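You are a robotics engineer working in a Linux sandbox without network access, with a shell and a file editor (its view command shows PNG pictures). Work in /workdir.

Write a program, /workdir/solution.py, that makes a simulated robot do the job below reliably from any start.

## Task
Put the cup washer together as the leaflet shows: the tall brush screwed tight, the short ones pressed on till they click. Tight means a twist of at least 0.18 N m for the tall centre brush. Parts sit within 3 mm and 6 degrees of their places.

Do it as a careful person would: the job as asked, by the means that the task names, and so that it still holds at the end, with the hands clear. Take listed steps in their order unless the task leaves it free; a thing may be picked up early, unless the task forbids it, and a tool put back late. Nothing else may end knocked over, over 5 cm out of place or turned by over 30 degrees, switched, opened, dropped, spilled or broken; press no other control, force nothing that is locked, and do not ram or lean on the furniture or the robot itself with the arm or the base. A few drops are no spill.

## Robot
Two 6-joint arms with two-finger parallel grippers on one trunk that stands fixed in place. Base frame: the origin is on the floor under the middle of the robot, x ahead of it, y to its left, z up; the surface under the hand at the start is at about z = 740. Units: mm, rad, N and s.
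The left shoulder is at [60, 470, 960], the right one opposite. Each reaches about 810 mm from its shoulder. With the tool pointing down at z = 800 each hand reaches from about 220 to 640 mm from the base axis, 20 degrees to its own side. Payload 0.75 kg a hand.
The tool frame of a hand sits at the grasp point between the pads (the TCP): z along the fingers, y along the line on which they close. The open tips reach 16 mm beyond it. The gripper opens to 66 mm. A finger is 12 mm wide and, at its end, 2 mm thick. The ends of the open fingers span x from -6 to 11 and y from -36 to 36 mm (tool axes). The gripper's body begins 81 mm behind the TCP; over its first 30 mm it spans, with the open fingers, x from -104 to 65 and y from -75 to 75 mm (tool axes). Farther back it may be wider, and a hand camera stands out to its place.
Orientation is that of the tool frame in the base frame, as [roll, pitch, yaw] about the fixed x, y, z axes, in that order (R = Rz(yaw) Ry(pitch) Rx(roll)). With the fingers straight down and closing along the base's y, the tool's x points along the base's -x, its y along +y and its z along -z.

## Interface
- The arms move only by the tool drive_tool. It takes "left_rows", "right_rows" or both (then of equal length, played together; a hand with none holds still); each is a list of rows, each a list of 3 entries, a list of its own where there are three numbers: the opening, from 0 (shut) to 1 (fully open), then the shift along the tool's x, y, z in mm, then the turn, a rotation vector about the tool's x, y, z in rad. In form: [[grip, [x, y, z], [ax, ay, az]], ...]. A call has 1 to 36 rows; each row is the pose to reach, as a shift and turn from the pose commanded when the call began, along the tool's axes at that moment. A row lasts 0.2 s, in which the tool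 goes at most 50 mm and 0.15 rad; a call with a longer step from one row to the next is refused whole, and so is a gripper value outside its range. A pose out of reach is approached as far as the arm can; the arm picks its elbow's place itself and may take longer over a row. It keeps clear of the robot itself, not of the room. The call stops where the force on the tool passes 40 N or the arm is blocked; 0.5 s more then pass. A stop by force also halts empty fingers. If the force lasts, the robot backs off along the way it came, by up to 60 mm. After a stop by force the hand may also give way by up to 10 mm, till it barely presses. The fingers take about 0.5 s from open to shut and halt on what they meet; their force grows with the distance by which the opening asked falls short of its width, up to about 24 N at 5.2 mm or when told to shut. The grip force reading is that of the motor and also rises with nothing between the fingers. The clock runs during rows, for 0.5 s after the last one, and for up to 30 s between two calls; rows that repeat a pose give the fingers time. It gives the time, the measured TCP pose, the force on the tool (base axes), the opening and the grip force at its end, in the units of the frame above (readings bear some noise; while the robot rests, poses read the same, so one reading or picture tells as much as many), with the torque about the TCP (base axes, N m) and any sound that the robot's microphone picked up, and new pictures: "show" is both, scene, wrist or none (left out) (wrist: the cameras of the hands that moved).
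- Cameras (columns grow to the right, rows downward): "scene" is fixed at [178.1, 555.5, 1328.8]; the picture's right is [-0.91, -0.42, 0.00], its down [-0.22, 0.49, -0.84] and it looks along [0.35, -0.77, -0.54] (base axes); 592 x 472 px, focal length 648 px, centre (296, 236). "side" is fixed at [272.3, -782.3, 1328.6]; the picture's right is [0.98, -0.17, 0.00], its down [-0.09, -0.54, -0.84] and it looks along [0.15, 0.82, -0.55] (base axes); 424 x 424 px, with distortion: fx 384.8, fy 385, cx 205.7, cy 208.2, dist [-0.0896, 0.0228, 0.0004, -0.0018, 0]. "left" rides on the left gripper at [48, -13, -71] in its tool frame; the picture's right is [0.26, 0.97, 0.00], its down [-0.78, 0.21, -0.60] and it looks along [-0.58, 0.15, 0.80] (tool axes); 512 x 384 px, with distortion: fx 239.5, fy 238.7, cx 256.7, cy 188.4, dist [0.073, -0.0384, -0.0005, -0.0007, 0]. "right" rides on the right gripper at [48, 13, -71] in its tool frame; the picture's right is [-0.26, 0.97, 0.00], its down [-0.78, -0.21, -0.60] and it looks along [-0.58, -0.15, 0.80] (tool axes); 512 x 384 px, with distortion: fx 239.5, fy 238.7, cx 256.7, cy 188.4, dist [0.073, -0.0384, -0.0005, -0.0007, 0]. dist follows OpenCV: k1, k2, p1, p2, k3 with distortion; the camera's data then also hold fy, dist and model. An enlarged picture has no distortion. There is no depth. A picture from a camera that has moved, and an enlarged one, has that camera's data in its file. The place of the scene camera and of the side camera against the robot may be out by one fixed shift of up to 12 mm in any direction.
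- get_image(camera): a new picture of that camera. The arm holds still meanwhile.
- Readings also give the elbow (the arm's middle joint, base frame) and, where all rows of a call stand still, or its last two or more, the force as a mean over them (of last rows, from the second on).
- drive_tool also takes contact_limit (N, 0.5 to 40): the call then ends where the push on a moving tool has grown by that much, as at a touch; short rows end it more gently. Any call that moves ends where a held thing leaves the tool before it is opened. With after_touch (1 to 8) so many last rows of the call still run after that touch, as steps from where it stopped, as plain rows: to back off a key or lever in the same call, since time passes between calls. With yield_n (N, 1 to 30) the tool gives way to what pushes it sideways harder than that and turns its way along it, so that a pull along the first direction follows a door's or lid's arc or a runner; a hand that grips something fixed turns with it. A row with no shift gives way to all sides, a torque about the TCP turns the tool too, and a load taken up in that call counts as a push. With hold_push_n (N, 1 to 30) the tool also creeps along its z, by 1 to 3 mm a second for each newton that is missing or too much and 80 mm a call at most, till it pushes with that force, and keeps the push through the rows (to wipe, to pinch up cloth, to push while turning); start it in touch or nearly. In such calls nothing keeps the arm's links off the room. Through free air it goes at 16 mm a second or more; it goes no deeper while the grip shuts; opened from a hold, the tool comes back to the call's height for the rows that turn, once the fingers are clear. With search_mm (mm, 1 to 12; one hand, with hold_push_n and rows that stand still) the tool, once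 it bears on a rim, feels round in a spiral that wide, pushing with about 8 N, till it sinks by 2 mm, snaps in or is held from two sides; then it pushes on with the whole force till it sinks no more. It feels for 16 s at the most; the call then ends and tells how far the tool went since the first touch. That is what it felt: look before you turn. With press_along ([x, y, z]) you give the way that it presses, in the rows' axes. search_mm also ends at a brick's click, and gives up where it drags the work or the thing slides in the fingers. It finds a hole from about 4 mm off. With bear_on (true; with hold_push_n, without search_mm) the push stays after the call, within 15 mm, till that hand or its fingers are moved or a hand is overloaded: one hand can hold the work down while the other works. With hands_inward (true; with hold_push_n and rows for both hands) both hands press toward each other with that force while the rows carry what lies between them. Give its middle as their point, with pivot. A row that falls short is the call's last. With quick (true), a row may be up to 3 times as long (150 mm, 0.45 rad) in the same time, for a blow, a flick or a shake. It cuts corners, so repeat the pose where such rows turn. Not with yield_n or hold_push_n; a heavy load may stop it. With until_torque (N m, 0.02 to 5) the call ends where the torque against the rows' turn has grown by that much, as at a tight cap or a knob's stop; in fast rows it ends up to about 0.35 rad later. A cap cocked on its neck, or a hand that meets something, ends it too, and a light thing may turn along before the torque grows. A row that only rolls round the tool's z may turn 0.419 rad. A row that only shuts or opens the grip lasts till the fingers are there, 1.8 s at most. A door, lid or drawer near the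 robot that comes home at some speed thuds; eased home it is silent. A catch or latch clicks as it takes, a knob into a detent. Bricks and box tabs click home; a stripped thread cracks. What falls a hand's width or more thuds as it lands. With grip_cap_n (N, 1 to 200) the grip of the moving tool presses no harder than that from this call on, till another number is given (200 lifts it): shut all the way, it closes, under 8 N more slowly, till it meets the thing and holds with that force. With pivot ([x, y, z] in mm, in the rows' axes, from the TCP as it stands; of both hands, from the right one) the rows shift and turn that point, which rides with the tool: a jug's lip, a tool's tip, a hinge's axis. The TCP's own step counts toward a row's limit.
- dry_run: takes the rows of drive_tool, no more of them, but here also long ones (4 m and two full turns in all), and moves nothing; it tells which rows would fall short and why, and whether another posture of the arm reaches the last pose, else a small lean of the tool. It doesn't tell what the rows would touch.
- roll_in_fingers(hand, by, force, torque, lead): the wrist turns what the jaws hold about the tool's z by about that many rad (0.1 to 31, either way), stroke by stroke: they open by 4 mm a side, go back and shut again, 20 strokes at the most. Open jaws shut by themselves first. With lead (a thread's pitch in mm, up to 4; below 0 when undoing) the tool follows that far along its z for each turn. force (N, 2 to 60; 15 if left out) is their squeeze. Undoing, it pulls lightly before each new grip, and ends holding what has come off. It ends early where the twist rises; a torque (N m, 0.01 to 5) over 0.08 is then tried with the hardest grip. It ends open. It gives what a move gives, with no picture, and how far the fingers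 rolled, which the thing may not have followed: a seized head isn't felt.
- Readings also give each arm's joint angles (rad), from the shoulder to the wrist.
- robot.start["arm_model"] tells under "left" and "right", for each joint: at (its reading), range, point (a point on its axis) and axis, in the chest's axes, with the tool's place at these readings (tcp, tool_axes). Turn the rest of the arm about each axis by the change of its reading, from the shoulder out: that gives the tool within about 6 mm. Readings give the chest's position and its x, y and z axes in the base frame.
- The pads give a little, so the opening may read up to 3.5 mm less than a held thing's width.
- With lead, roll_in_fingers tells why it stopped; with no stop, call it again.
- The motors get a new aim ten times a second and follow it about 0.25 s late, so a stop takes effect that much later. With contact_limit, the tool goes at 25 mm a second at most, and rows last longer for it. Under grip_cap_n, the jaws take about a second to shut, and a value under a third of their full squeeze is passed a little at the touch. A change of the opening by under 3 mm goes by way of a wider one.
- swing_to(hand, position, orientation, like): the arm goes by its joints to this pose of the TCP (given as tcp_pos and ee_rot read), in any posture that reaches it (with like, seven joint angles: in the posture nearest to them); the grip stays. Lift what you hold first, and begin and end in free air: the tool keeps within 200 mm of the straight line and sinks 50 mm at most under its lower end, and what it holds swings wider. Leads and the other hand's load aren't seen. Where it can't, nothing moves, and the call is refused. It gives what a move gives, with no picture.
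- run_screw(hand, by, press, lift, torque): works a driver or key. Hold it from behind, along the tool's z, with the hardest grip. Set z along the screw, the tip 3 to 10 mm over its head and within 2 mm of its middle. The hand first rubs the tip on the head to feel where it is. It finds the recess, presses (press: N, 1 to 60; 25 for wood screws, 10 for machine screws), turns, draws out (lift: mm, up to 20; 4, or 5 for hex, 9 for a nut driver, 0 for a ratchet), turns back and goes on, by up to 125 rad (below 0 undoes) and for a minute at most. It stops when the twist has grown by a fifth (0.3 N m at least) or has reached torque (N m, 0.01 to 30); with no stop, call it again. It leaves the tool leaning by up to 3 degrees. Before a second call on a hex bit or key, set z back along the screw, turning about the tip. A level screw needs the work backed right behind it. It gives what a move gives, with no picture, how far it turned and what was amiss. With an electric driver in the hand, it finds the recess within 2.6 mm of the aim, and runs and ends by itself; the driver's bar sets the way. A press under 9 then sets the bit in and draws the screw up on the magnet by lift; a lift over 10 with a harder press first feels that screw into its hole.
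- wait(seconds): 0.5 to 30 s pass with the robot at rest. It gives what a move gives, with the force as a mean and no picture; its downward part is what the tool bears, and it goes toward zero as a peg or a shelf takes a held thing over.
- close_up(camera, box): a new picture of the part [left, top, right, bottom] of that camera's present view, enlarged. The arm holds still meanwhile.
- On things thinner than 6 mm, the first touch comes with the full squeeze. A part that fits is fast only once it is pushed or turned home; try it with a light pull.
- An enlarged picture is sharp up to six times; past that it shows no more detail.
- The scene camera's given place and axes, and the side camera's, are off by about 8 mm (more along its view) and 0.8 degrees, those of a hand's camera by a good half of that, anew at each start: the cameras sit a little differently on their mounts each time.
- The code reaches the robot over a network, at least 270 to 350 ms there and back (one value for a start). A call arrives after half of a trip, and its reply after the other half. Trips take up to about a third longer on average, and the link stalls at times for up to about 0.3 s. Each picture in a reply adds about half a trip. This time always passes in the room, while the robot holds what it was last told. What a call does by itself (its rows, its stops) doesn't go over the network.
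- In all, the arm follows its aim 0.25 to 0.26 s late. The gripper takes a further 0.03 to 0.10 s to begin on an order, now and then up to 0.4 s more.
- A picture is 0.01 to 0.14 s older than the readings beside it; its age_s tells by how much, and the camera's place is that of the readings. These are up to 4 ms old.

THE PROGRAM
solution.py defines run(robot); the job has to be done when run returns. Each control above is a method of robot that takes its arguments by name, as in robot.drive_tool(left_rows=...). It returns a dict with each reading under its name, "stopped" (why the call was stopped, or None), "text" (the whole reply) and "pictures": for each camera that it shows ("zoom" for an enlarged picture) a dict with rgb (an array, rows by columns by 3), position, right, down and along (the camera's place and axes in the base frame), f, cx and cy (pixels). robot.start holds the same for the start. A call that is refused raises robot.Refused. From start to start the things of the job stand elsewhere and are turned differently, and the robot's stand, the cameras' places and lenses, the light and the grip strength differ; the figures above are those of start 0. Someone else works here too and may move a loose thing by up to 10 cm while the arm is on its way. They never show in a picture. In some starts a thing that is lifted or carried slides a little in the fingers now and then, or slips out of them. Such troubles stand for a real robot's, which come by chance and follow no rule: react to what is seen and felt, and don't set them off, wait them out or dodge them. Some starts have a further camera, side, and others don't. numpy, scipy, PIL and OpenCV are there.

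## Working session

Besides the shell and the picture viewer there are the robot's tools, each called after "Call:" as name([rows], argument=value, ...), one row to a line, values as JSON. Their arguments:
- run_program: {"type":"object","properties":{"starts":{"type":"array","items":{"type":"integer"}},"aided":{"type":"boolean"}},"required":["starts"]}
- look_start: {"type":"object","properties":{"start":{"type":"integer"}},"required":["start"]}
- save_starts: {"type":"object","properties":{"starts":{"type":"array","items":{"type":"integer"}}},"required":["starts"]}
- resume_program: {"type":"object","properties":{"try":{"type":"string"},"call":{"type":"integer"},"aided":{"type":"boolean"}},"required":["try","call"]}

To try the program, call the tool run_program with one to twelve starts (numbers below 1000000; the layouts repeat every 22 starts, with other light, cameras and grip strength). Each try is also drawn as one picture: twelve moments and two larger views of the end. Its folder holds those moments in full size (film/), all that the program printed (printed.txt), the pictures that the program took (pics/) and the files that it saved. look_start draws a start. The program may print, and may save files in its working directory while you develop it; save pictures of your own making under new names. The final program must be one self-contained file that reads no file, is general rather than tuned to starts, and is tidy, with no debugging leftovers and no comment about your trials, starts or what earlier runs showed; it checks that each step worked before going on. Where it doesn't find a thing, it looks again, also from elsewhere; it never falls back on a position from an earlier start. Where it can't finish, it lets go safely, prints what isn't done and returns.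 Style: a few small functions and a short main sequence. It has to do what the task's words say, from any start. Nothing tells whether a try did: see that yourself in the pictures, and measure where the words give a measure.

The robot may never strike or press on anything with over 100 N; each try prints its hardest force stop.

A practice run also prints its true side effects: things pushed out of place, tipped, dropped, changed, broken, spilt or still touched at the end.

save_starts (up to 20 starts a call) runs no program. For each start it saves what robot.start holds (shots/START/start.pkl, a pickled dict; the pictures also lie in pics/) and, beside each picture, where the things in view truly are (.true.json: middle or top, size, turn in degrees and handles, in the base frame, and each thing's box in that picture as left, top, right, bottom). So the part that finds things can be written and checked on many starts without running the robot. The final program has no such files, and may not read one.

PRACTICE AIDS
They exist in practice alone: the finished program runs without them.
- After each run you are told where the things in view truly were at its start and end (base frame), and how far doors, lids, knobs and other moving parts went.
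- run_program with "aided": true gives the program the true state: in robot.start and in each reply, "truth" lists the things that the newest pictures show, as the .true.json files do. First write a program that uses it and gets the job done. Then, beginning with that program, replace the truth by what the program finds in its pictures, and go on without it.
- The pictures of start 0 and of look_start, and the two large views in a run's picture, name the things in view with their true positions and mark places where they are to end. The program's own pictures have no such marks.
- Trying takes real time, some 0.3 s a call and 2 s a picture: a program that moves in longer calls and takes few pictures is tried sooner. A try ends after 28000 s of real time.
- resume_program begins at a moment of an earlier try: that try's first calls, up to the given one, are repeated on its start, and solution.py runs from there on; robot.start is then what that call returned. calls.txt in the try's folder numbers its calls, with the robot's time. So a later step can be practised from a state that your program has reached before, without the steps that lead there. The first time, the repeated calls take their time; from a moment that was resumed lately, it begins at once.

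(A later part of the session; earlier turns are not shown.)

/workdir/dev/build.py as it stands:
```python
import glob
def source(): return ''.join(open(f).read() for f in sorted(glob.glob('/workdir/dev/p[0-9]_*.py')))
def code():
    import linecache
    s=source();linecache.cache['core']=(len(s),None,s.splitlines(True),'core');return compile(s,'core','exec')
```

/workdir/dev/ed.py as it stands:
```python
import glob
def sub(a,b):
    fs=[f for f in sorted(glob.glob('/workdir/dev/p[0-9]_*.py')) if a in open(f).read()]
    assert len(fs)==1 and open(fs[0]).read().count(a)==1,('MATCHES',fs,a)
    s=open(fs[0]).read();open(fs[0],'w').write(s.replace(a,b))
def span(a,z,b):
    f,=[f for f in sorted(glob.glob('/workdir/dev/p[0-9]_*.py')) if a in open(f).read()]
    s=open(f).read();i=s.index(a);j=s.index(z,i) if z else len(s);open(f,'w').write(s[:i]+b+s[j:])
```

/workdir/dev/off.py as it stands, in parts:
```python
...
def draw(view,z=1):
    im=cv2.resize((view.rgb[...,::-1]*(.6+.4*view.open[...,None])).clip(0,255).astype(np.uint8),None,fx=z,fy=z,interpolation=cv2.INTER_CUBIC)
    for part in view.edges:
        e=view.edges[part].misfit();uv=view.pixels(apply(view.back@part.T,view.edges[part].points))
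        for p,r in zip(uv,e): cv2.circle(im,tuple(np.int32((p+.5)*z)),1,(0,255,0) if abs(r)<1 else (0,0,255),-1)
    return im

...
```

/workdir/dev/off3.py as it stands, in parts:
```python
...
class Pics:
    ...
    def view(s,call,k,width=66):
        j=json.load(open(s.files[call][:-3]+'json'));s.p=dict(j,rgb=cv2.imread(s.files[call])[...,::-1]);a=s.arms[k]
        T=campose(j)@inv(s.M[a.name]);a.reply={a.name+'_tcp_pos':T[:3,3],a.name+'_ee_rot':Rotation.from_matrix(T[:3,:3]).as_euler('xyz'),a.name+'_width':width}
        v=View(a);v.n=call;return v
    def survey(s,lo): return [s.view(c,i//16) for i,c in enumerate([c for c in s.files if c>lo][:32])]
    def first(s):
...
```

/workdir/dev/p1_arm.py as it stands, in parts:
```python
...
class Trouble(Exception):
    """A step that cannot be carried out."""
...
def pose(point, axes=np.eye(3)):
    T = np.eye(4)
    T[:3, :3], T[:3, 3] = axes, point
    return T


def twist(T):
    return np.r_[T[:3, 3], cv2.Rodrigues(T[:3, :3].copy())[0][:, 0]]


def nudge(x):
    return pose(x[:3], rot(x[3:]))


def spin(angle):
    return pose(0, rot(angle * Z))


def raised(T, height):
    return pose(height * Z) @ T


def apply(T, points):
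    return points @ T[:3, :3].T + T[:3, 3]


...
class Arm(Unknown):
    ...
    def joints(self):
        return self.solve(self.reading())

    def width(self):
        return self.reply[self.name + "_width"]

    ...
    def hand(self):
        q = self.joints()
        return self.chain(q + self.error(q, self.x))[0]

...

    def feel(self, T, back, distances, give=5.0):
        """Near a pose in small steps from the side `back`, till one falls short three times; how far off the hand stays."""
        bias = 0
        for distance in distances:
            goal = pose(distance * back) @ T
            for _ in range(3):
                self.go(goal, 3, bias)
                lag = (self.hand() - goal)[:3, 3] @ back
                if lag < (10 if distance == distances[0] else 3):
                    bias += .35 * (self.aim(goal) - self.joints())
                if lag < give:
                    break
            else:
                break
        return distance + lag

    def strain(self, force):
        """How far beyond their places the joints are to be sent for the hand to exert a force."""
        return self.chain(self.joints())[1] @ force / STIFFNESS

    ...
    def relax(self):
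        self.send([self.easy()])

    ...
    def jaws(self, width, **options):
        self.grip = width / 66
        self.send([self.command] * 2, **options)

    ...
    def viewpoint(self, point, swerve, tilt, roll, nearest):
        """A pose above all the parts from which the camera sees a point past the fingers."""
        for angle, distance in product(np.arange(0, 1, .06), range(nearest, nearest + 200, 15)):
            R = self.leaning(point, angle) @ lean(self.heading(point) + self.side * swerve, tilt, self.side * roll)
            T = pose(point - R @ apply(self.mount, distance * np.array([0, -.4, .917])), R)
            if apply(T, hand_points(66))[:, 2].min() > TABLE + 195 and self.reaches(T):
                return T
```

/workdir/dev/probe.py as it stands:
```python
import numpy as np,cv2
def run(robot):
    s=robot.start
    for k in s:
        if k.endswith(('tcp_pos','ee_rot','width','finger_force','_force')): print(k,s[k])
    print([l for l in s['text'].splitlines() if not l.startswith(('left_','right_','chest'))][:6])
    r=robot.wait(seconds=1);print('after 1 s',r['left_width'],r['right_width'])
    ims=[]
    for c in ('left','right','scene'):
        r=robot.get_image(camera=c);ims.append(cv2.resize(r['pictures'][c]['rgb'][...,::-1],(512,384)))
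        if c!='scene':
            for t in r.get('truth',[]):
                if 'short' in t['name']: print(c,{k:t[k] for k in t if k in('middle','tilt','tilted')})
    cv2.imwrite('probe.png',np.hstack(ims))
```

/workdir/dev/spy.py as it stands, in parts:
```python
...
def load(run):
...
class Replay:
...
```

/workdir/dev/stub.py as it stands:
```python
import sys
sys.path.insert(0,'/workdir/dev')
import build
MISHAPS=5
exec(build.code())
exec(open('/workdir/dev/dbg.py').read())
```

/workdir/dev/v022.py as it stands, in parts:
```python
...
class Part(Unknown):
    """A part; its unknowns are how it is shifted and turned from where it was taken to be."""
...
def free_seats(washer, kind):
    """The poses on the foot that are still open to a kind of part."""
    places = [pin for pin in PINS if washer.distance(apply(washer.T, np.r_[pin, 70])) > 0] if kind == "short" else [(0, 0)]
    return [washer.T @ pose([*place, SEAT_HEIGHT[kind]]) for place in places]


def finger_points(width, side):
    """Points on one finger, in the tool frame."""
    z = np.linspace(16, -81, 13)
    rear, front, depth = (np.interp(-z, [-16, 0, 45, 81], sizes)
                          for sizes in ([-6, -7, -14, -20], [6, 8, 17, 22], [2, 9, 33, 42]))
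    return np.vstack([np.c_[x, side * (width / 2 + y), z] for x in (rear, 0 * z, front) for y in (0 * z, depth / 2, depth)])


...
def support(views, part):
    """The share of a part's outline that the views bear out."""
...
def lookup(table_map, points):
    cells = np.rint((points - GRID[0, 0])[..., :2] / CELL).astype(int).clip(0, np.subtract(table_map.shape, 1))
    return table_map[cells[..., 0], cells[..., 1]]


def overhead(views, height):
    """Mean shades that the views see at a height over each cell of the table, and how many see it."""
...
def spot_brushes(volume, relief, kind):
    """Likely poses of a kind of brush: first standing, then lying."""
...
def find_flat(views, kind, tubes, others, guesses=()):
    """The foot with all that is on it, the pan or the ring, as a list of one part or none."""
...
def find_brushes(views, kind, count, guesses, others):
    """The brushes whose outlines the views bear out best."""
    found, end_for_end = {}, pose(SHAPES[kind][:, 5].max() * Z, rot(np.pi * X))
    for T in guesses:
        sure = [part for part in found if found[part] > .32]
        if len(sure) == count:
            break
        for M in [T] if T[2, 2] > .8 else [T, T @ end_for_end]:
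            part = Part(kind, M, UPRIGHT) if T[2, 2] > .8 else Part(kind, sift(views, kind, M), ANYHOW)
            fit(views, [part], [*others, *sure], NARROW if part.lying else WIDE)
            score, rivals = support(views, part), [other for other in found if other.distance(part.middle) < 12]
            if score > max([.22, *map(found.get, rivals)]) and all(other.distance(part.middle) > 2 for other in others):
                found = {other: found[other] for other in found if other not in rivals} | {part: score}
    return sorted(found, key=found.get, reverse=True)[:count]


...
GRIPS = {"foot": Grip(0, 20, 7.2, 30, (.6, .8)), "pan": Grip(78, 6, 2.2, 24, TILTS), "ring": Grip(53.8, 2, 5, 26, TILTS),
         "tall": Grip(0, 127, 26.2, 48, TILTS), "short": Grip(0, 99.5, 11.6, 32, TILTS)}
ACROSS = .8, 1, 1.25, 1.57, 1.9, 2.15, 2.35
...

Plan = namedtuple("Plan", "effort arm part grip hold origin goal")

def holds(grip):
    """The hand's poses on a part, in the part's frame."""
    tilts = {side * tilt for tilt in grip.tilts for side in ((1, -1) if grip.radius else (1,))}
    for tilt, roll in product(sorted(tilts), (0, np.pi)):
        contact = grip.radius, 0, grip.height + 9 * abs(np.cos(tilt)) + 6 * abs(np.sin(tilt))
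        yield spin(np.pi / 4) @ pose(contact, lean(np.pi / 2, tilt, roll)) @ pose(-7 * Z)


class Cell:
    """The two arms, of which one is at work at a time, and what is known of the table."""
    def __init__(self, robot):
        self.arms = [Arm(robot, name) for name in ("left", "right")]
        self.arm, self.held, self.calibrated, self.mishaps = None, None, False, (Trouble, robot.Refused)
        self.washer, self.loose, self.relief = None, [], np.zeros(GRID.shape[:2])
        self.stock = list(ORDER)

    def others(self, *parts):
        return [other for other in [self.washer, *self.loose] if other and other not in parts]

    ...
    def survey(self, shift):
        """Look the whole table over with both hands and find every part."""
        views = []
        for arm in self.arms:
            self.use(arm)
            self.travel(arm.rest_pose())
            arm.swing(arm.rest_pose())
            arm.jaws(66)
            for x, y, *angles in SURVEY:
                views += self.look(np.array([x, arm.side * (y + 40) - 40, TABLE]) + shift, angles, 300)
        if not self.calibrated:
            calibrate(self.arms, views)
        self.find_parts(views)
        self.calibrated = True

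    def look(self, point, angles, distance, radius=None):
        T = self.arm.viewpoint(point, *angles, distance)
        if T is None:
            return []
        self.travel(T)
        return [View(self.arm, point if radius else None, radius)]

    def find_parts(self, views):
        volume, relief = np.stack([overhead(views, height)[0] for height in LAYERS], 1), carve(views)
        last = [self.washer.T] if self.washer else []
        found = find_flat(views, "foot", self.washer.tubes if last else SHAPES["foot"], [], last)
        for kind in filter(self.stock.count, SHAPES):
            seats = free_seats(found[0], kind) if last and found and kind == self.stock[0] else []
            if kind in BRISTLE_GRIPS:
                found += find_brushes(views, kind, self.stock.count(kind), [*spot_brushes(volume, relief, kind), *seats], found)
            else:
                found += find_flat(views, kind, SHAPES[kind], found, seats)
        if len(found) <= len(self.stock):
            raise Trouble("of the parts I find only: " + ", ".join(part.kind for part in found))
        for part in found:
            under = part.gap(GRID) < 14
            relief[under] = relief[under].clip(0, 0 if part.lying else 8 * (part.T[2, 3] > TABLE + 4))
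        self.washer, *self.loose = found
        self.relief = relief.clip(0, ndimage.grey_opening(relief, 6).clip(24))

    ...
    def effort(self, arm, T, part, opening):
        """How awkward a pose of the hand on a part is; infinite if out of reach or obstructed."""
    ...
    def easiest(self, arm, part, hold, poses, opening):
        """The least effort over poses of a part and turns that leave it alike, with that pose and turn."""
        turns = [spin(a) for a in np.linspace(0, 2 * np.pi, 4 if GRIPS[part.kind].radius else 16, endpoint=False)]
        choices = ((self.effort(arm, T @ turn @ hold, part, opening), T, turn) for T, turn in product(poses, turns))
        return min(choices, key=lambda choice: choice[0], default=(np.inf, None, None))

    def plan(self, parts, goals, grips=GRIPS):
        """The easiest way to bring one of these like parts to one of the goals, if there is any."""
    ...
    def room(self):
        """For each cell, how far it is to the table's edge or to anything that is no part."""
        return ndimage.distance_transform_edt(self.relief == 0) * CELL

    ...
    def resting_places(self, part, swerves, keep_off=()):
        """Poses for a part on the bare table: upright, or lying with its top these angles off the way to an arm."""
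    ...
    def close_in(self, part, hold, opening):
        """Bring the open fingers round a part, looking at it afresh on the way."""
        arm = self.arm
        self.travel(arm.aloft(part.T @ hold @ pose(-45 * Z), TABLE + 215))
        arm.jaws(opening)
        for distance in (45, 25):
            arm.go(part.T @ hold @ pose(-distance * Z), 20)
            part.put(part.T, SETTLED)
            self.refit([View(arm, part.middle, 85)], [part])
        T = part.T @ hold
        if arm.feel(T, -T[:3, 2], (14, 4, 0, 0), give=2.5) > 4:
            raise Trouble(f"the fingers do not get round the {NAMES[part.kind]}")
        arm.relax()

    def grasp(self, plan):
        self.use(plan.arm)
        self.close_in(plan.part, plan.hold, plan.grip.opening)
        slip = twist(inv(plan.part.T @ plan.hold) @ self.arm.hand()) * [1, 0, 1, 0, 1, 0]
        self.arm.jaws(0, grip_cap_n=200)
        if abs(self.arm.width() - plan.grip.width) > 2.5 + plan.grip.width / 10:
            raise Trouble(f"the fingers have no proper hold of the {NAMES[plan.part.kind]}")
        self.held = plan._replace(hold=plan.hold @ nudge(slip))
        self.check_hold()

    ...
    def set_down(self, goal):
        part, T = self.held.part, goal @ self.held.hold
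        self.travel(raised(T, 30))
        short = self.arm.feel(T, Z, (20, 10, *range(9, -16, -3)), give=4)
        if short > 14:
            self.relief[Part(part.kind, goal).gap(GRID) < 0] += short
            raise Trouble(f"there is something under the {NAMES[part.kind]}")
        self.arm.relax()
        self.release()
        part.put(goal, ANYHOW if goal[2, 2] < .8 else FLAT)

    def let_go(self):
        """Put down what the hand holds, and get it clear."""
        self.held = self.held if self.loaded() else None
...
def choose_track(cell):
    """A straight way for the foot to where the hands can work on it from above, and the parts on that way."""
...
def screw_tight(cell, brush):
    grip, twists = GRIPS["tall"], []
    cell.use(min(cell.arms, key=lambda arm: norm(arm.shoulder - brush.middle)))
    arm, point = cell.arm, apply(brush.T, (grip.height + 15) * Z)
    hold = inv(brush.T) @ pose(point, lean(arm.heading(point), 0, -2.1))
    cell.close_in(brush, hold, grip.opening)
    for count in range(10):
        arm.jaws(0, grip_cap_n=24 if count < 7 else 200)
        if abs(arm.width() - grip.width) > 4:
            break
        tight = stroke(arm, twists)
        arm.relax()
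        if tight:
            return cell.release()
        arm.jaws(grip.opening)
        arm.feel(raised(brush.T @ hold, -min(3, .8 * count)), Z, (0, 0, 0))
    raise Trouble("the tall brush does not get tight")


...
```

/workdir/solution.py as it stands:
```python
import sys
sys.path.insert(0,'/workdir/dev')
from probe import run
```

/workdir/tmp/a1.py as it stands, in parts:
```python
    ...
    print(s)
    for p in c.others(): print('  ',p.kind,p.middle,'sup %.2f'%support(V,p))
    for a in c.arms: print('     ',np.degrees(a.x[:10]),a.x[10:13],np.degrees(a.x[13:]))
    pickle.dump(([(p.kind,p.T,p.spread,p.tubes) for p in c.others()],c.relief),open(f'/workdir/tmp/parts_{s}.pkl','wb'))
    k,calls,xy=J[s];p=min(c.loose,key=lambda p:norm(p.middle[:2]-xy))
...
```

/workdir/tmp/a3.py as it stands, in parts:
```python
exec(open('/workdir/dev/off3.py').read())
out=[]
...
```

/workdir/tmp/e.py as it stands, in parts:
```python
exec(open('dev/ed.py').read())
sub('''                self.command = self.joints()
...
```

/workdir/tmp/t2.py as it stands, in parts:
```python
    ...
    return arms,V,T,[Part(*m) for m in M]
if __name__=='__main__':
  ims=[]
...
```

View /workdir/m.png

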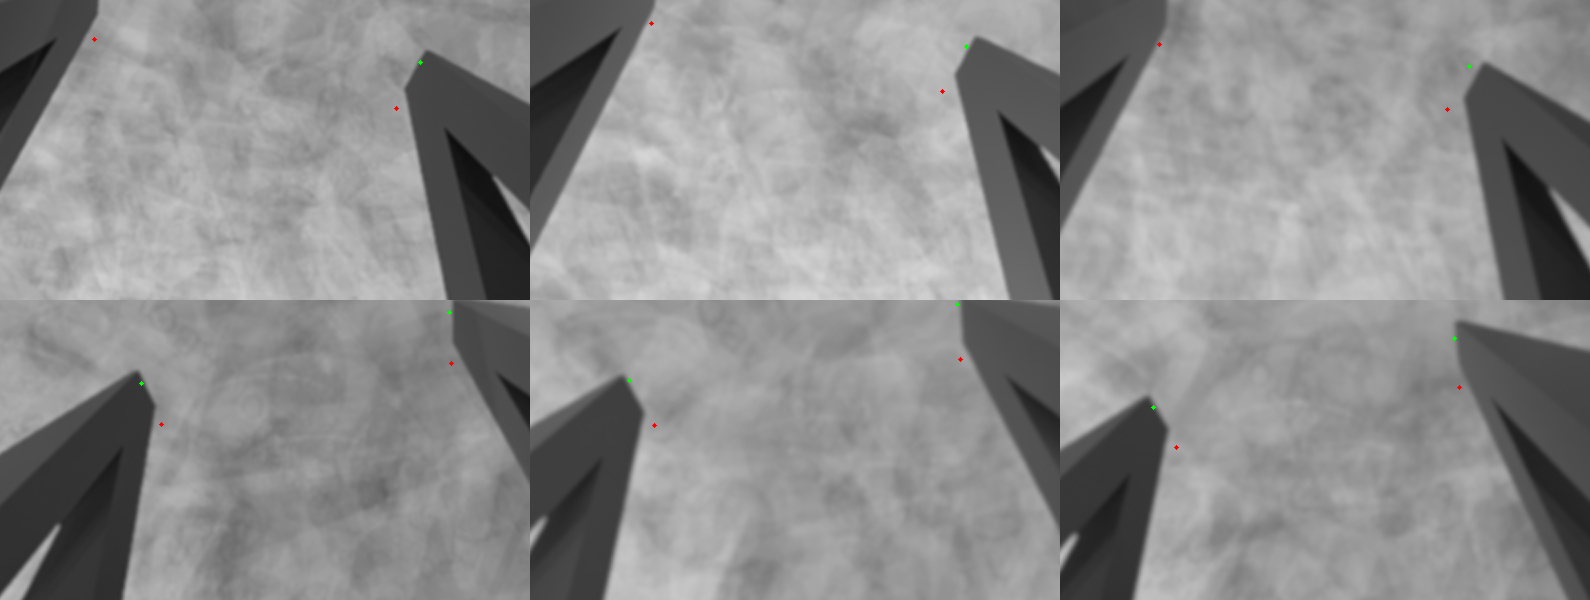

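```bash
cd /workdir && export OMP_NUM_THREADS=1 OPENBLAS_NUM_THREADS=1; cat > tmp/a4.py <<'E'
exec(open('/workdir/dev/off.py').read())
from scipy.optimize import least_squares
np.set_printoptions(precision=2,suppress=True)
out=pickle.load(open('tmp/fingers.pkl','rb'))
def lines(g,s):
    xr,sr,zt,xf,sf,sd=g
    t=np.linspace(0,1,12)[:,None];seg=lambda a,b:np.array(a)+t*(np.array(b)-a)
    return [seg([xr-2*sr,33*s,zt-2],[xr-22*sr,33*s,zt-22]),seg([xf-3,33*s,zt],[xr+1.5,33*s,zt]),seg([xf+16*sf,(34.5+16*sd)*s,zt-16],[xf+2*sf,(34.5+2*sd)*s,zt-2])]
def proj(o,d,P):
    name,k,x,f,cx,cy,im=o;side=1-2*k;M=pose(d)@pose([48,-13*side,-71],rot((np.pi/2-.26*side)*Z)@rot(-.64*X))@nudge(x[10:])
    c=apply(inv(M),P);return c[:,:2]/c[:,2:]*f+[cx-.5,cy-.5]
def found(o,d,g,span):
    R=[]
    for s in(-1,1):
        for P in lines(g,s):
            u=proj(o,d,P);n=(u[-1]-u[0])[::-1]*[1,-1];n/=norm(n);st=np.arange(-span,span+.1,.25)
            v=ndimage.map_coordinates(o[6],(u[:,None]+st[:,None]*n)[...,::-1].transpose(2,0,1),order=1)
            sl=np.abs(ndimage.gaussian_filter1d(v,3,axis=1,order=1,mode='nearest'));R.append((u+st[sl.argmax(1)][:,None]*n,n))
    return R
def res(o,d,g,R): return np.concatenate([(proj(o,d,P)-u)@n for P,(u,n) in zip(lines(g,-1)+lines(g,1),R)])
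g=np.array([-2.5,.2,16,7.5,.2,.45]);D=np.zeros((len(out),3))
for span in(8,5,3,3):
    F=[found(o,d,g,span) for o,d in zip(out,D)]
    g=least_squares(lambda h:np.r_[np.concatenate([res(o,d,h,R) for o,d,R in zip(out,D,F)]),1e3*(h[1]-h[4])],g,loss='soft_l1').x
    D=np.array([least_squares(lambda d:res(o,d,g,R),d,loss='soft_l1').x for o,d,R in zip(out,D,F)]);m=np.median(D,0)*[1,0,1]
    print(g,np.median(D,0),D.std(0),np.sqrt(np.mean([res(o,d,g,R)**2 for o,d,R in zip(out,D,F)])));D-=m;g[[0,3]]-=m[0];g[2]-=m[2]
for k in(0,1): print(k,D[k::2].mean(0),D[k::2].std(0),np.abs(D[k::2]).max(0))
for o,d in list(zip(out,D))[-6:]: print(o[0],o[1],d)
E
python tmp/a4.py
```

```text
[-1.29  0.18 15.38  8.7   0.18  0.53] [-0.11 -0.07  0.2 ] [0.3  0.43 1.2 ] 0.6092751767495337
[-1.06  0.19 15.24  8.83  0.19  0.49] [ 0.02 -0.05  0.01] [0.3  0.43 1.24] 0.5792008264662315
[-1.07  0.19 15.23  8.82  0.19  0.49] [-0.   -0.05  0.  ] [0.3  0.43 1.24] 0.5650987877282486
[-1.07  0.19 15.23  8.82  0.19  0.49] [ 0.   -0.04 -0.  ] [0.3  0.43 1.24] 0.5663233995425497
0 [0.01 0.27 0.48] [0.3  0.35 1.13] [0.85 1.04 2.5 ]
1 [ 0.07 -0.33 -0.54] [0.31 0.26 1.13] [0.75 1.   3.09]
024_start443 0 [-0.    0.19 -1.89]
024_start443 1 [-0.16 -0.59 -0.82]
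024_start449 0 [ 0.01 -0.27  0.03]
024_start449 1 [ 0.5  -0.31  0.56]
024_start451 0 [-0.17 -1.04  1.11]
024_start451 1 [-0.4  -0.73 -0.91]
```

```bash
cd /workdir && export OMP_NUM_THREADS=1 OPENBLAS_NUM_THREADS=1; cat > tmp/a5.py <<'E'
exec(open('/workdir/dev/off.py').read())
import glob,re
np.set_printoptions(precision=2,suppress=True,linewidth=200)
rows={}
for d in sorted(glob.glob('runs/02[02]_start*')):
    R=spy.Replay(d);A={n:Arm(R,n) for n in('left','right')};txt=open(d+'/out.txt').read()
    for a,v in zip(A.values(),pickle.load(open(sorted(glob.glob(d+'/state_*.pkl'))[0],'rb'))[0]): a.x=v[0]
    for m in re.finditer(r'GRASP (\w+) (\w+) eff.*?tilt (\S+) \S+\n(?:(?!GRASP).*\n)*?#(\d+) t=\d+ +width (\S+) \S+ off \[(.*?)\]\n#(\d+) t=\d+ +refit 1 \w+ \[(.*?)\]',txt):
        kind,arm,tilt,n,w,off,n2,mid=m.groups();a=A[arm];a.reply=R.calls[int(n2)-2][2];mid=np.fromstring(mid,sep=' ')
        if float(tilt)<.1: rows.setdefault(kind,[]).append([*np.fromstring(off,sep=' ')[:3],*apply(inv(a.hand()),mid),float(w)])
for k,r in rows.items():
    r=np.array(r);print(k,len(r),'off',r[:,:3].mean(0),r[:,:3].std(0),'part in tool',r[:,3:6].mean(0),r[:,3:6].std(0),'slope x',np.polyfit(r[:,0],r[:,3],1),'range x',r[:,3].min(),r[:,3].max())
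r=np.array(rows['short']);r=r[r[:,3].argsort()];print(r[:6]);print(r[np.argsort(-r[:,5])[:8]])
E
python tmp/a5.py
```

```text
ring 41 off [-0.1  -0.04 -0.3 ] [0.81 0.64 1.02] part in tool [ 0.99 40.86 13.94] [ 1.33 54.2   2.85] slope x [-1.19  0.86] range x -1.1421807519583638 3.817960957647557
tall 21 off [ 0.12  0.2  -0.33] [0.62 0.56 0.53] part in tool [-0.43  0.09 70.29] [0.7  0.24 2.05] slope x [-0.97 -0.31] range x -2.22864451606857 0.6568426388076318
short 47 off [0.26 0.11 0.01] [0.77 0.55 0.77] part in tool [-0.02 -0.33 57.37] [0.78 0.29 0.73] slope x [-0.87  0.2 ] range x -2.5391728018149706 1.4572265201582724
[[ 1.6   1.    2.   -2.54 -0.05 55.7  11.2 ]
 [ 1.6   0.9  -0.4  -1.57 -0.08 57.42 11.7 ]
 [ 1.6   0.3  -0.5  -1.4  -0.18 57.79 11.7 ]
 [ 1.5   0.7   2.3  -1.36 -0.56 55.5  11.7 ]
 [ 1.6   0.    0.7  -1.31  0.68 56.98 11.4 ]
 [ 1.5   0.1   0.3  -0.94 -0.53 57.48 11.1 ]]
[[-0.5   0.1  -1.6   0.7  -0.36 59.24 11.7 ]
 [-1.1   0.4  -1.4   1.46  0.12 58.73 11.7 ]
 [ 0.6   0.2  -1.7  -0.4  -0.97 58.71 11.4 ]
 [-0.   -0.6  -0.8   0.4   0.15 58.22 11.9 ]
 [-0.5   0.4  -0.4   0.64 -0.23 58.17 11.4 ]
 [-0.2   0.1  -0.6   0.26 -0.62 57.96 11.5 ]
 [-0.1  -0.4  -0.6  -0.21 -0.14 57.95 11.9 ]
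 [-0.1  -0.6  -0.2   0.55 -0.28 57.92 11.5 ]]
```

```bash
cd /workdir && export OMP_NUM_THREADS=1 OPENBLAS_NUM_THREADS=1; cat > tmp/a6.py <<'E'
exec(open('/workdir/dev/off3.py').read())
import sys
np.set_printoptions(precision=1,suppress=True,linewidth=200)
def setup(s,xy,turn,shorts):
    P=Pics('/workdir/runs/024_start%d'%s);V=P.first();c=Cell(P);c.arms=P.arms
    W=pose([*xy,TABLE])@spin(np.radians(turn));tubes=[SHAPES['foot']]
    for kind,p in [('pan',(0,0)),('tall',(0,0))]+[('short',min(PINS,key=lambda p:norm(apply(W,np.r_[p,0])[:2]-q))) for q in shorts]:
        z=SEAT_HEIGHT[kind];tubes.append(SHAPES[kind]+[*p,0,0,z,z,0]);c.stock.remove(kind)
    c.washer=Part('foot',W,FLAT,np.vstack(tubes));return P,c
if __name__=='__main__':
  P,c=setup(451,(350,-68),-91,[(345,-120),(400,-67)])
  for lo,nxt in eval(sys.argv[1]):
    V=P.survey(lo);c.find_parts(V)
    for p in c.others(): print('  ',p.kind,p.middle,'sup %.2f'%support(V,p),sum(p in v.edges for v in V))
    for n in [n for n in P.files if n<nxt][-2:]:
        v=P.view(n,1,32);H=c.arms[1].hand();p=min(c.loose,key=lambda p:norm(p.middle-H[:3,3]));p.put(p.T,SETTLED);fit([v],[p],[],(6,4,2,1.2));print('  refit',n,p.middle,'%.2f'%support([v],p),'hand',H[:3,3],H[:3,2]*10,v.q)
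        cv2.imwrite('tmp/p%d.png'%lo,draw(v))
E
(python tmp/a6.py "[(747,854)]" > tmp/a1a.txt 2>&1 & python tmp/a6.py "[(854,962)]" > tmp/a1b.txt 2>&1; wait); cat tmp/a1a.txt tmp/a1b.txt; python -c "
import cv2,numpy as np
cv2.imwrite('m.png',np.hstack([cv2.imread(f'tmp/p{n}.png') for n in(747,854)]))"
```

```text
Traceback (most recent call last):
  File "/workdir/tmp/a6.py", line 13, in <module>
    V=P.survey(lo);c.find_parts(V)
                   ~~~~~~~~~~~~^^^
  File "core", line 828, in find_parts
    raise Trouble("of the parts I find only: " + ", ".join(part.kind for part in found))
Trouble: of the parts I find only: foot, ring, short
Traceback (most recent call last):
  File "/workdir/tmp/a6.py", line 13, in <module>
    V=P.survey(lo);c.find_parts(V)
                   ~~~~~~~~~~~~^^^
  File "core", line 828, in find_parts
    raise Trouble("of the parts I find only: " + ", ".join(part.kind for part in found))
Trouble: of the parts I find only: foot, ring, short[ WARN:0@0.009] global loadsave.cpp:275 findDecoder imread_('tmp/p747.png'): can't open/read file: check file path/integrity
[ WARN:0@0.009] global loadsave.cpp:275 findDecoder imread_('tmp/p854.png'): can't open/read file: check file path/integrity
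Traceback (most recent call last):
  File "<string>", line 3, in <module>
    cv2.imwrite('m.png',np.hstack([cv2.imread(f'tmp/p{n}.png') for n in(747,854)]))
    ~~~~~~~~~~~^^^^^^^^^^^^^^^^^^^^^^^^^^^^^^^^^^^^^^^^^^^^^^^^^^^^^^^^^^^^^^^^^^^^
cv2.error: OpenCV(4.12.0) :-1: error: (-5:Bad argument) in function 'imwrite'
> Overload resolution failed:
>  - img data type = object is not supported
>  - Expected Ptr<cv::UMat> for argument 'img'
```

View /workdir/m.png

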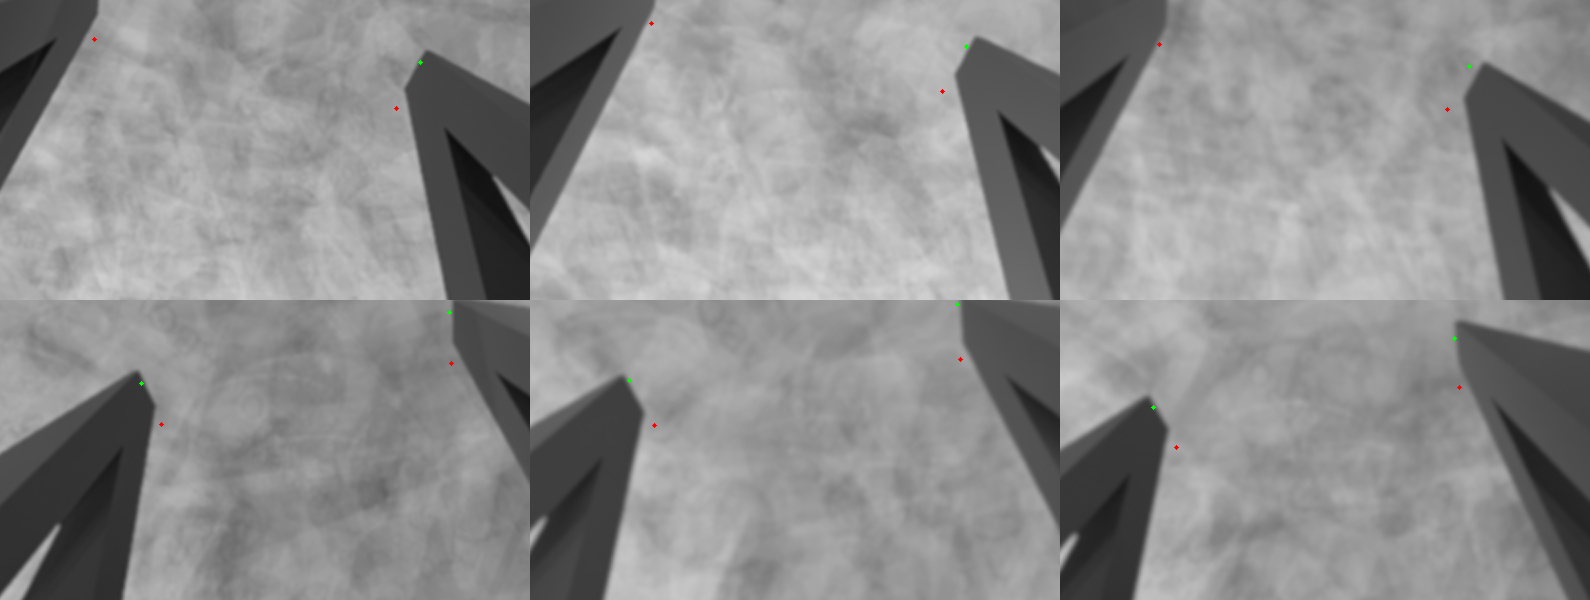

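```bash
cd /workdir && export OMP_NUM_THREADS=1 OPENBLAS_NUM_THREADS=1; cat > tmp/a7.py <<'E'
import sys;sys.path.insert(0,'tmp')
from a6 import *
P,c=setup(451,(350,-68),-91,[(345,-120),(400,-67)])
for lo in(747,854):
    V=P.survey(lo)
    for d in([0,0,0],[8,0,4],[-8,5,4]):
        p=Part('short',pose(np.add([703,-412,TABLE],d)),UPRIGHT);fit(V,[p],[],WIDE);print(lo,p.middle,'%.2f'%support(V,p),sum(p in v.edges for v in V))
V=P.first();(b,g,_,_),n=overhead(V,0);n2=overhead(V,110)[1]
ys=range(340,-521,-60);print('     ',*['%5d'%y for y in ys])
for x in range(780,219,-60): print('%5d'%x,*['%2d/%2d'%(lookup(g*n,np.array([x,y,0])),lookup(n2,np.array([x,y,0]))) for y in ys])
E
python tmp/a7.py; grep -h "GRASP \(ring\|short\)" runs/01[89]_start*/out.txt runs/02[02]_start*/out.txt | grep -v " 87[0-9]\.\] tilt" | awk -F'->' '{split($1,a," "); print a[4], $2}' | tr -d '[].' | awk '{printf "%s(%d,%d) ", substr($1,1,1),$2,$3}'
```

```text
747 [ 707.4 -410.6  792.6] 0.22 14
747 [ 707.4 -410.6  792.6] 0.21 14
747 [ 707.4 -410.6  792.7] 0.22 14
854 [ 707.9 -410.1  792.1] 0.22 15
854 [ 707.9 -410.1  792.2] 0.22 15
854 [ 707.8 -410.1  792.3] 0.22 15
        340   280   220   160   100    40   -20   -80  -140  -200  -260  -320  -380  -440  -500
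  780  0/10  0/12  0/11  0/15  6/14  0/14  0/15  0/15  0/16  0/16  0/12  0/12  4/11  3/11  5/10
  720  0/ 9  0/12  0/14  0/14  6/15  0/16  0/17  0/19  0/18  0/16  0/13  0/14  3/12  7/11  7/11
  660  0/10  0/12  0/14  0/13 14/16  0/18  0/21  0/24  0/22  0/15  0/13  0/14 10/11 14/11 13/11
  600  0/10  0/10  0/13  1/18 15/17  0/19 12/19  0/18  0/18 13/18 19/16 12/12 12/12 13/12  8/ 9
  540  0/10  0/10  0/13  0/22 14/21  0/17 10/20  0/20  0/21  8/21 20/17 18/15 10/12  3/11  2/11
  480  0/ 8  0/ 8  0/12  0/19 11/23  0/22 24/23  2/23  0/21 20/19 15/18 15/15 13/11  5/10  3/ 8
  420  0/ 8  0/ 7  0/11  0/16 11/18  0/21 16/26  8/25 24/21  0/19  0/16  0/13  3/ 9  2/ 7  3/ 6
  360  0/ 8  0/ 8  0/ 8  0/12 15/17  0/20 13/22 19/20 16/18  0/17  0/12  0/11  0/ 8  1/ 8  0/ 7
  300  0/ 5  0/ 7  0/ 8  0/13  1/16  0/14 14/17 11/17 13/12 14/10  8/ 9  7/10  6/ 7  3/ 8  3/ 7
  240  0/ 5  0/ 6  0/ 7  0/10  0/10  0/12  0/11  0/10  0/11  0/ 7  0/ 8  0/ 8  0/ 6  0/ 5  0/ 5
r(506,-326) r(502,-178) r(505,-194) r(522,-318) r(510,-322) s(684,-436) r(529,-242) r(470,-222) r(614,-382) r(525,-194) r(525,-194) r(522,-274) r(501,-290) r(497,-286) s(469,4) s(302,-228) r(533,-274) r(482,-238) s(586,78) r(525,-242) r(482,-282) r(470,-286) r(466,-249) r(506,-174) r(494,-278) r(602,-290) r(510,-174) r(587,-194) r(502,-226) r(501,-286) s(469,4) s(277,-214) r(482,-238) s(586,78) r(526,-222) r(518,-274) r(502,-178) r(614,-378) r(526,-222) r(518,-278) r(518,-278) r(501,-290) r(501,-290) s(473,4) s(277,-218) r(482,-242) s(586,78) r(510,-326) s(684,-432) r(442,-249) r(506,-174) r(614,-338) r(510,-174) r(502,-226) 
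```

```bash
cd /workdir && export OMP_NUM_THREADS=1 OPENBLAS_NUM_THREADS=1; python - <<'E'
exec(open('dev/ed.py').read())
span('    def feel(self','    def strain(','''    def miss(self, T):
        return norm((self.hand() - T)[:3, 3])

    def feel(self, T, back, distances, give=5.0):
        """Near a pose in steps from the side `back`; gives how far off the hand stays.

        It ends where a step falls short three times, or where the last one, which may be repeated, is met closely.
        """
        bias = 0
        for count, distance in enumerate(distances):
            goal = pose(distance * back) @ T
            for _ in range(3):
                self.go(goal, 3, bias)
                lag = (self.hand() - goal)[:3, 3] @ back
                if lag < (10 if distance == distances[0] else 3):
                    bias += .35 * (self.aim(goal) - self.joints())
                if lag < give:
                    break
            if lag >= give or distance == distances[-1] and self.miss(goal) < .9 + count / 8:
                break
        return distance + lag

    def settle(self, T):
        self.feel(T, Z, [0] * 12)

''')
sub('([-6, -7, -14, -20], [6, 8, 17, 22], [2, 9, 33, 42])','([-2, -5, -13, -20], [9, 12, 20, 25], [2, 9, 33, 42])')
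sub('''Plan = namedtuple("Plan"''','''PADS = np.array([3, 0, 7])  # the middle of the fingers' ends, in the tool frame
Plan = namedtuple("Plan"''')
sub('@ pose(-7 * Z)','@ pose(-PADS)')
sub('''        if arm.feel(T, -T[:3, 2], (14, 4, 0, 0), give=2.5) > 4:
            raise Trouble(f"the fingers do not get round the {NAMES[part.kind]}")
        arm.relax()
''','''        arm.feel(T, -T[:3, 2], [14, 4] + [0] * 12, give=3)
        if arm.miss(T) > 4:
            raise Trouble(f"the fingers do not get round the {NAMES[part.kind]}")

    def clear_collar(self, plan):
        """Pinch a short brush lightly, and move up along it as long as the fingers meet its collar."""
        for rise in (2.5, 5):
            self.arm.jaws(0, grip_cap_n=6)
            if self.arm.width() < plan.grip.width + 5:
                break
            self.arm.jaws(plan.grip.opening)
            self.arm.settle(plan.part.T @ pose(rise * Z) @ plan.hold)
''')
sub('''        slip = twist(inv(plan.part.T''','''        if plan.grip is GRIPS["short"]:
            self.clear_collar(plan)
        slip = twist(inv(plan.part.T''')
sub('Grip(0, 99.5, 11.6','Grip(0, 100, 11.6')
sub('arm.feel(raised(brush.T @ hold, -min(3, .8 * count)), Z, (0, 0, 0))','arm.settle(raised(brush.T @ hold, -min(3, .8 * count)))')
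sub('self.stock = list(ORDER)','self.stock, self.parked = list(ORDER), {arm: [] for arm in self.arms}')
sub('''TABLE]) + shift, angles, 300)
''','''TABLE]) + shift, angles, 300)
            for point, angles in product(self.parked[arm], CLOSE_LOOKS):
                views += self.look(point + shift, angles, 220)
''')
sub('''else FLAT)

    def let_go''','''else FLAT)
        self.parked[self.arm].append(part.middle)

    def let_go''')
span('            seats = free_seats(found[0]','        if len(found) <= len','''            known = free_seats(found[0], kind) if last and found and kind == self.stock[0] else []
            known += [part.T for part in self.loose if part.kind == kind]
            if kind in BRISTLE_GRIPS:
                found += find_brushes(views, kind, self.stock.count(kind), [*spot_brushes(volume, relief, kind), *known], found)
            else:
                found += find_flat(views, kind, SHAPES[kind], found, known)
''')
sub('''NARROW if part.lying else WIDE)
            score, rivals''','''NARROW if part.lying else WIDE)
            if not part.lying and part.T[2, 3] < TABLE - 1:
                part.put(raised(part.T, TABLE - part.T[2, 3]), SETTLED)
                fit(views, [part], [*others, *sure], NARROW)
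            score, rivals''')
E
cat > tmp/a8.py <<'E'
import sys;sys.path.insert(0,'tmp')
from a6 import *
P,c=setup(451,(350,-68),-91,[(345,-120),(400,-67)])
V=P.survey(747)
for spread in(SETTLED,FLAT,(20,20,.05,.003,.003,.01)):
    p=Part('short',pose([707,-410.6,TABLE]),spread);fit(V,[p],[],NARROW);print(p.middle,'%.2f'%support(V,p))
ims=[]
for k in(0,1):
    m=np.mean([v.rgb for v in V[16*k:16*k+16]],0);m[...,2]+=60*(1-V[16*k].open);ims.append(np.uint8(m.clip(0,255)))
cv2.imwrite('m.png',np.hstack(ims))
for pt in([684,-436,798],[700,-410,798],[663,-414,746],[277,-218,798],[520,-280,746]): print(pt,[c.arms[1].viewpoint(np.array(pt,float),*a,220) is not None for a in CLOSE_LOOKS])
E
python tmp/a8.py
```

```text
[ 706.2 -411.1  797.2] 0.17
[ 706.  -411.2  797.8] 0.16
[ 706.  -411.3  798. ] 0.16
[684, -436, 798] [True, True, True]
[700, -410, 798] [True, True, True]
[663, -414, 746] [True, True, True]
[277, -218, 798] [True, True, True]
[520, -280, 746] [True, True, True]
```

View /workdir/m.png

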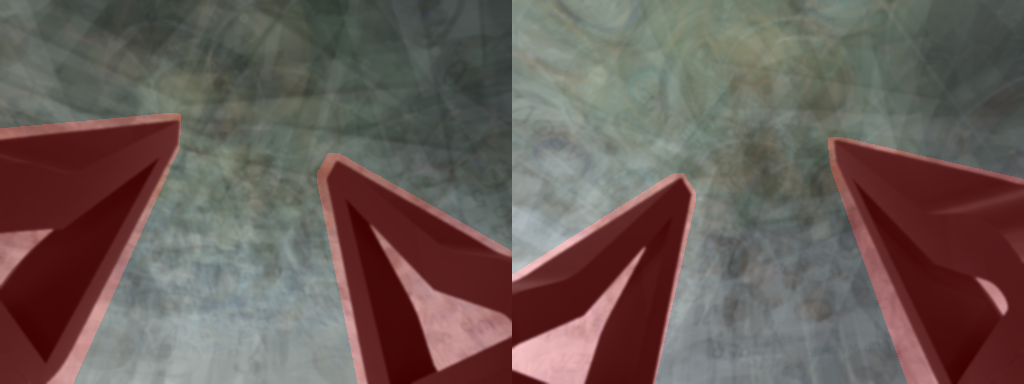

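```bash
cd /workdir && export OMP_NUM_THREADS=1 OPENBLAS_NUM_THREADS=1; python - <<'E'
exec(open('dev/ed.py').read())
span('            if not part.lying and part.T[2, 3] < TABLE - 1:','            score, rivals','')
E
cat > tmp/a9.py <<'E'
import sys;sys.path.insert(0,'tmp')
from a6 import *
for s in(451,443):
    P=Pics('/workdir/runs/024_start%d'%s);c=Cell(P);c.arms=P.arms
    parts,c.relief=pickle.load(open(f'tmp/parts_{s}.pkl','rb'));c.washer,*c.loose=[Part(*p) for p in parts]
    track,way=choose_track(c);print(s,track[-1],[p.kind for p in way])
    for part in way:
        places=c.resting_places(part,(),[Part("foot", pose(point)) for point in track])
        for T in places[::1+(part.kind=='ring')]:
            p=c.plan([part],[T]);print('  ',part.kind,T[:2,3],'room %.0f'%lookup(c.room(),T[:3,3]),p and '%s %.2f tilt %.2f %.2f'%(p.arm.name,p.effort,np.arccos(-(part.T@p.hold)[2,2]),np.arccos(-(p.goal@p.hold)[2,2])))
        part.put(c.plan([part],places).goal,FLAT)
E
python tmp/a9.py
```

```text
451 [352. -68. 740.] ['ring', 'short']
   ring [ 548. -284.] room 84 right 0.37 tilt 0.00 0.00
   ring [ 648. -428.] room 76 right 0.44 tilt 0.00 0.00
   short [ 628. -404.] room 59 right 2.08 tilt 0.59 0.60
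   short [ 688. -412.] room 60 right 2.06 tilt 0.59 0.60
   short [ 624. -464.] room 48 right 2.22 tilt 0.89 0.30
443 [348. -68. 740.] ['ring']
   ring [ 520. -284.] room 84 right 0.50 tilt 0.00 0.00
   ring [ 656. -420.] room 88 right 0.48 tilt 0.00 0.00
   ring [ 716. -416.] room 88 right 1.48 tilt 0.30 0.30
```

```bash
cd /workdir && export OMP_NUM_THREADS=1 OPENBLAS_NUM_THREADS=1; python - <<'E'
exec(open('dev/ed.py').read())
span('        """The least effort over poses','        return min(choices','''        """The least effort over poses of a part (the earlier preferred) and turns that leave it alike, with both."""
        turns = [spin(a) for a in np.linspace(0, 2 * np.pi, 4 if GRIPS[part.kind].radius else 16, endpoint=False)]
        choices = ((self.effort(arm, T @ turn @ hold, part, opening) + .3 * rank / len(poses), T, turn)
                   for (rank, T), turn in product(enumerate(poses), turns))
''')
E
python -c "import sys;sys.path.insert(0,'dev');import build;exec(build.code());open('dev/v029.py','w').write(build.source())"; cp dev/stub.py solution.py
```

```text
(no output)
```

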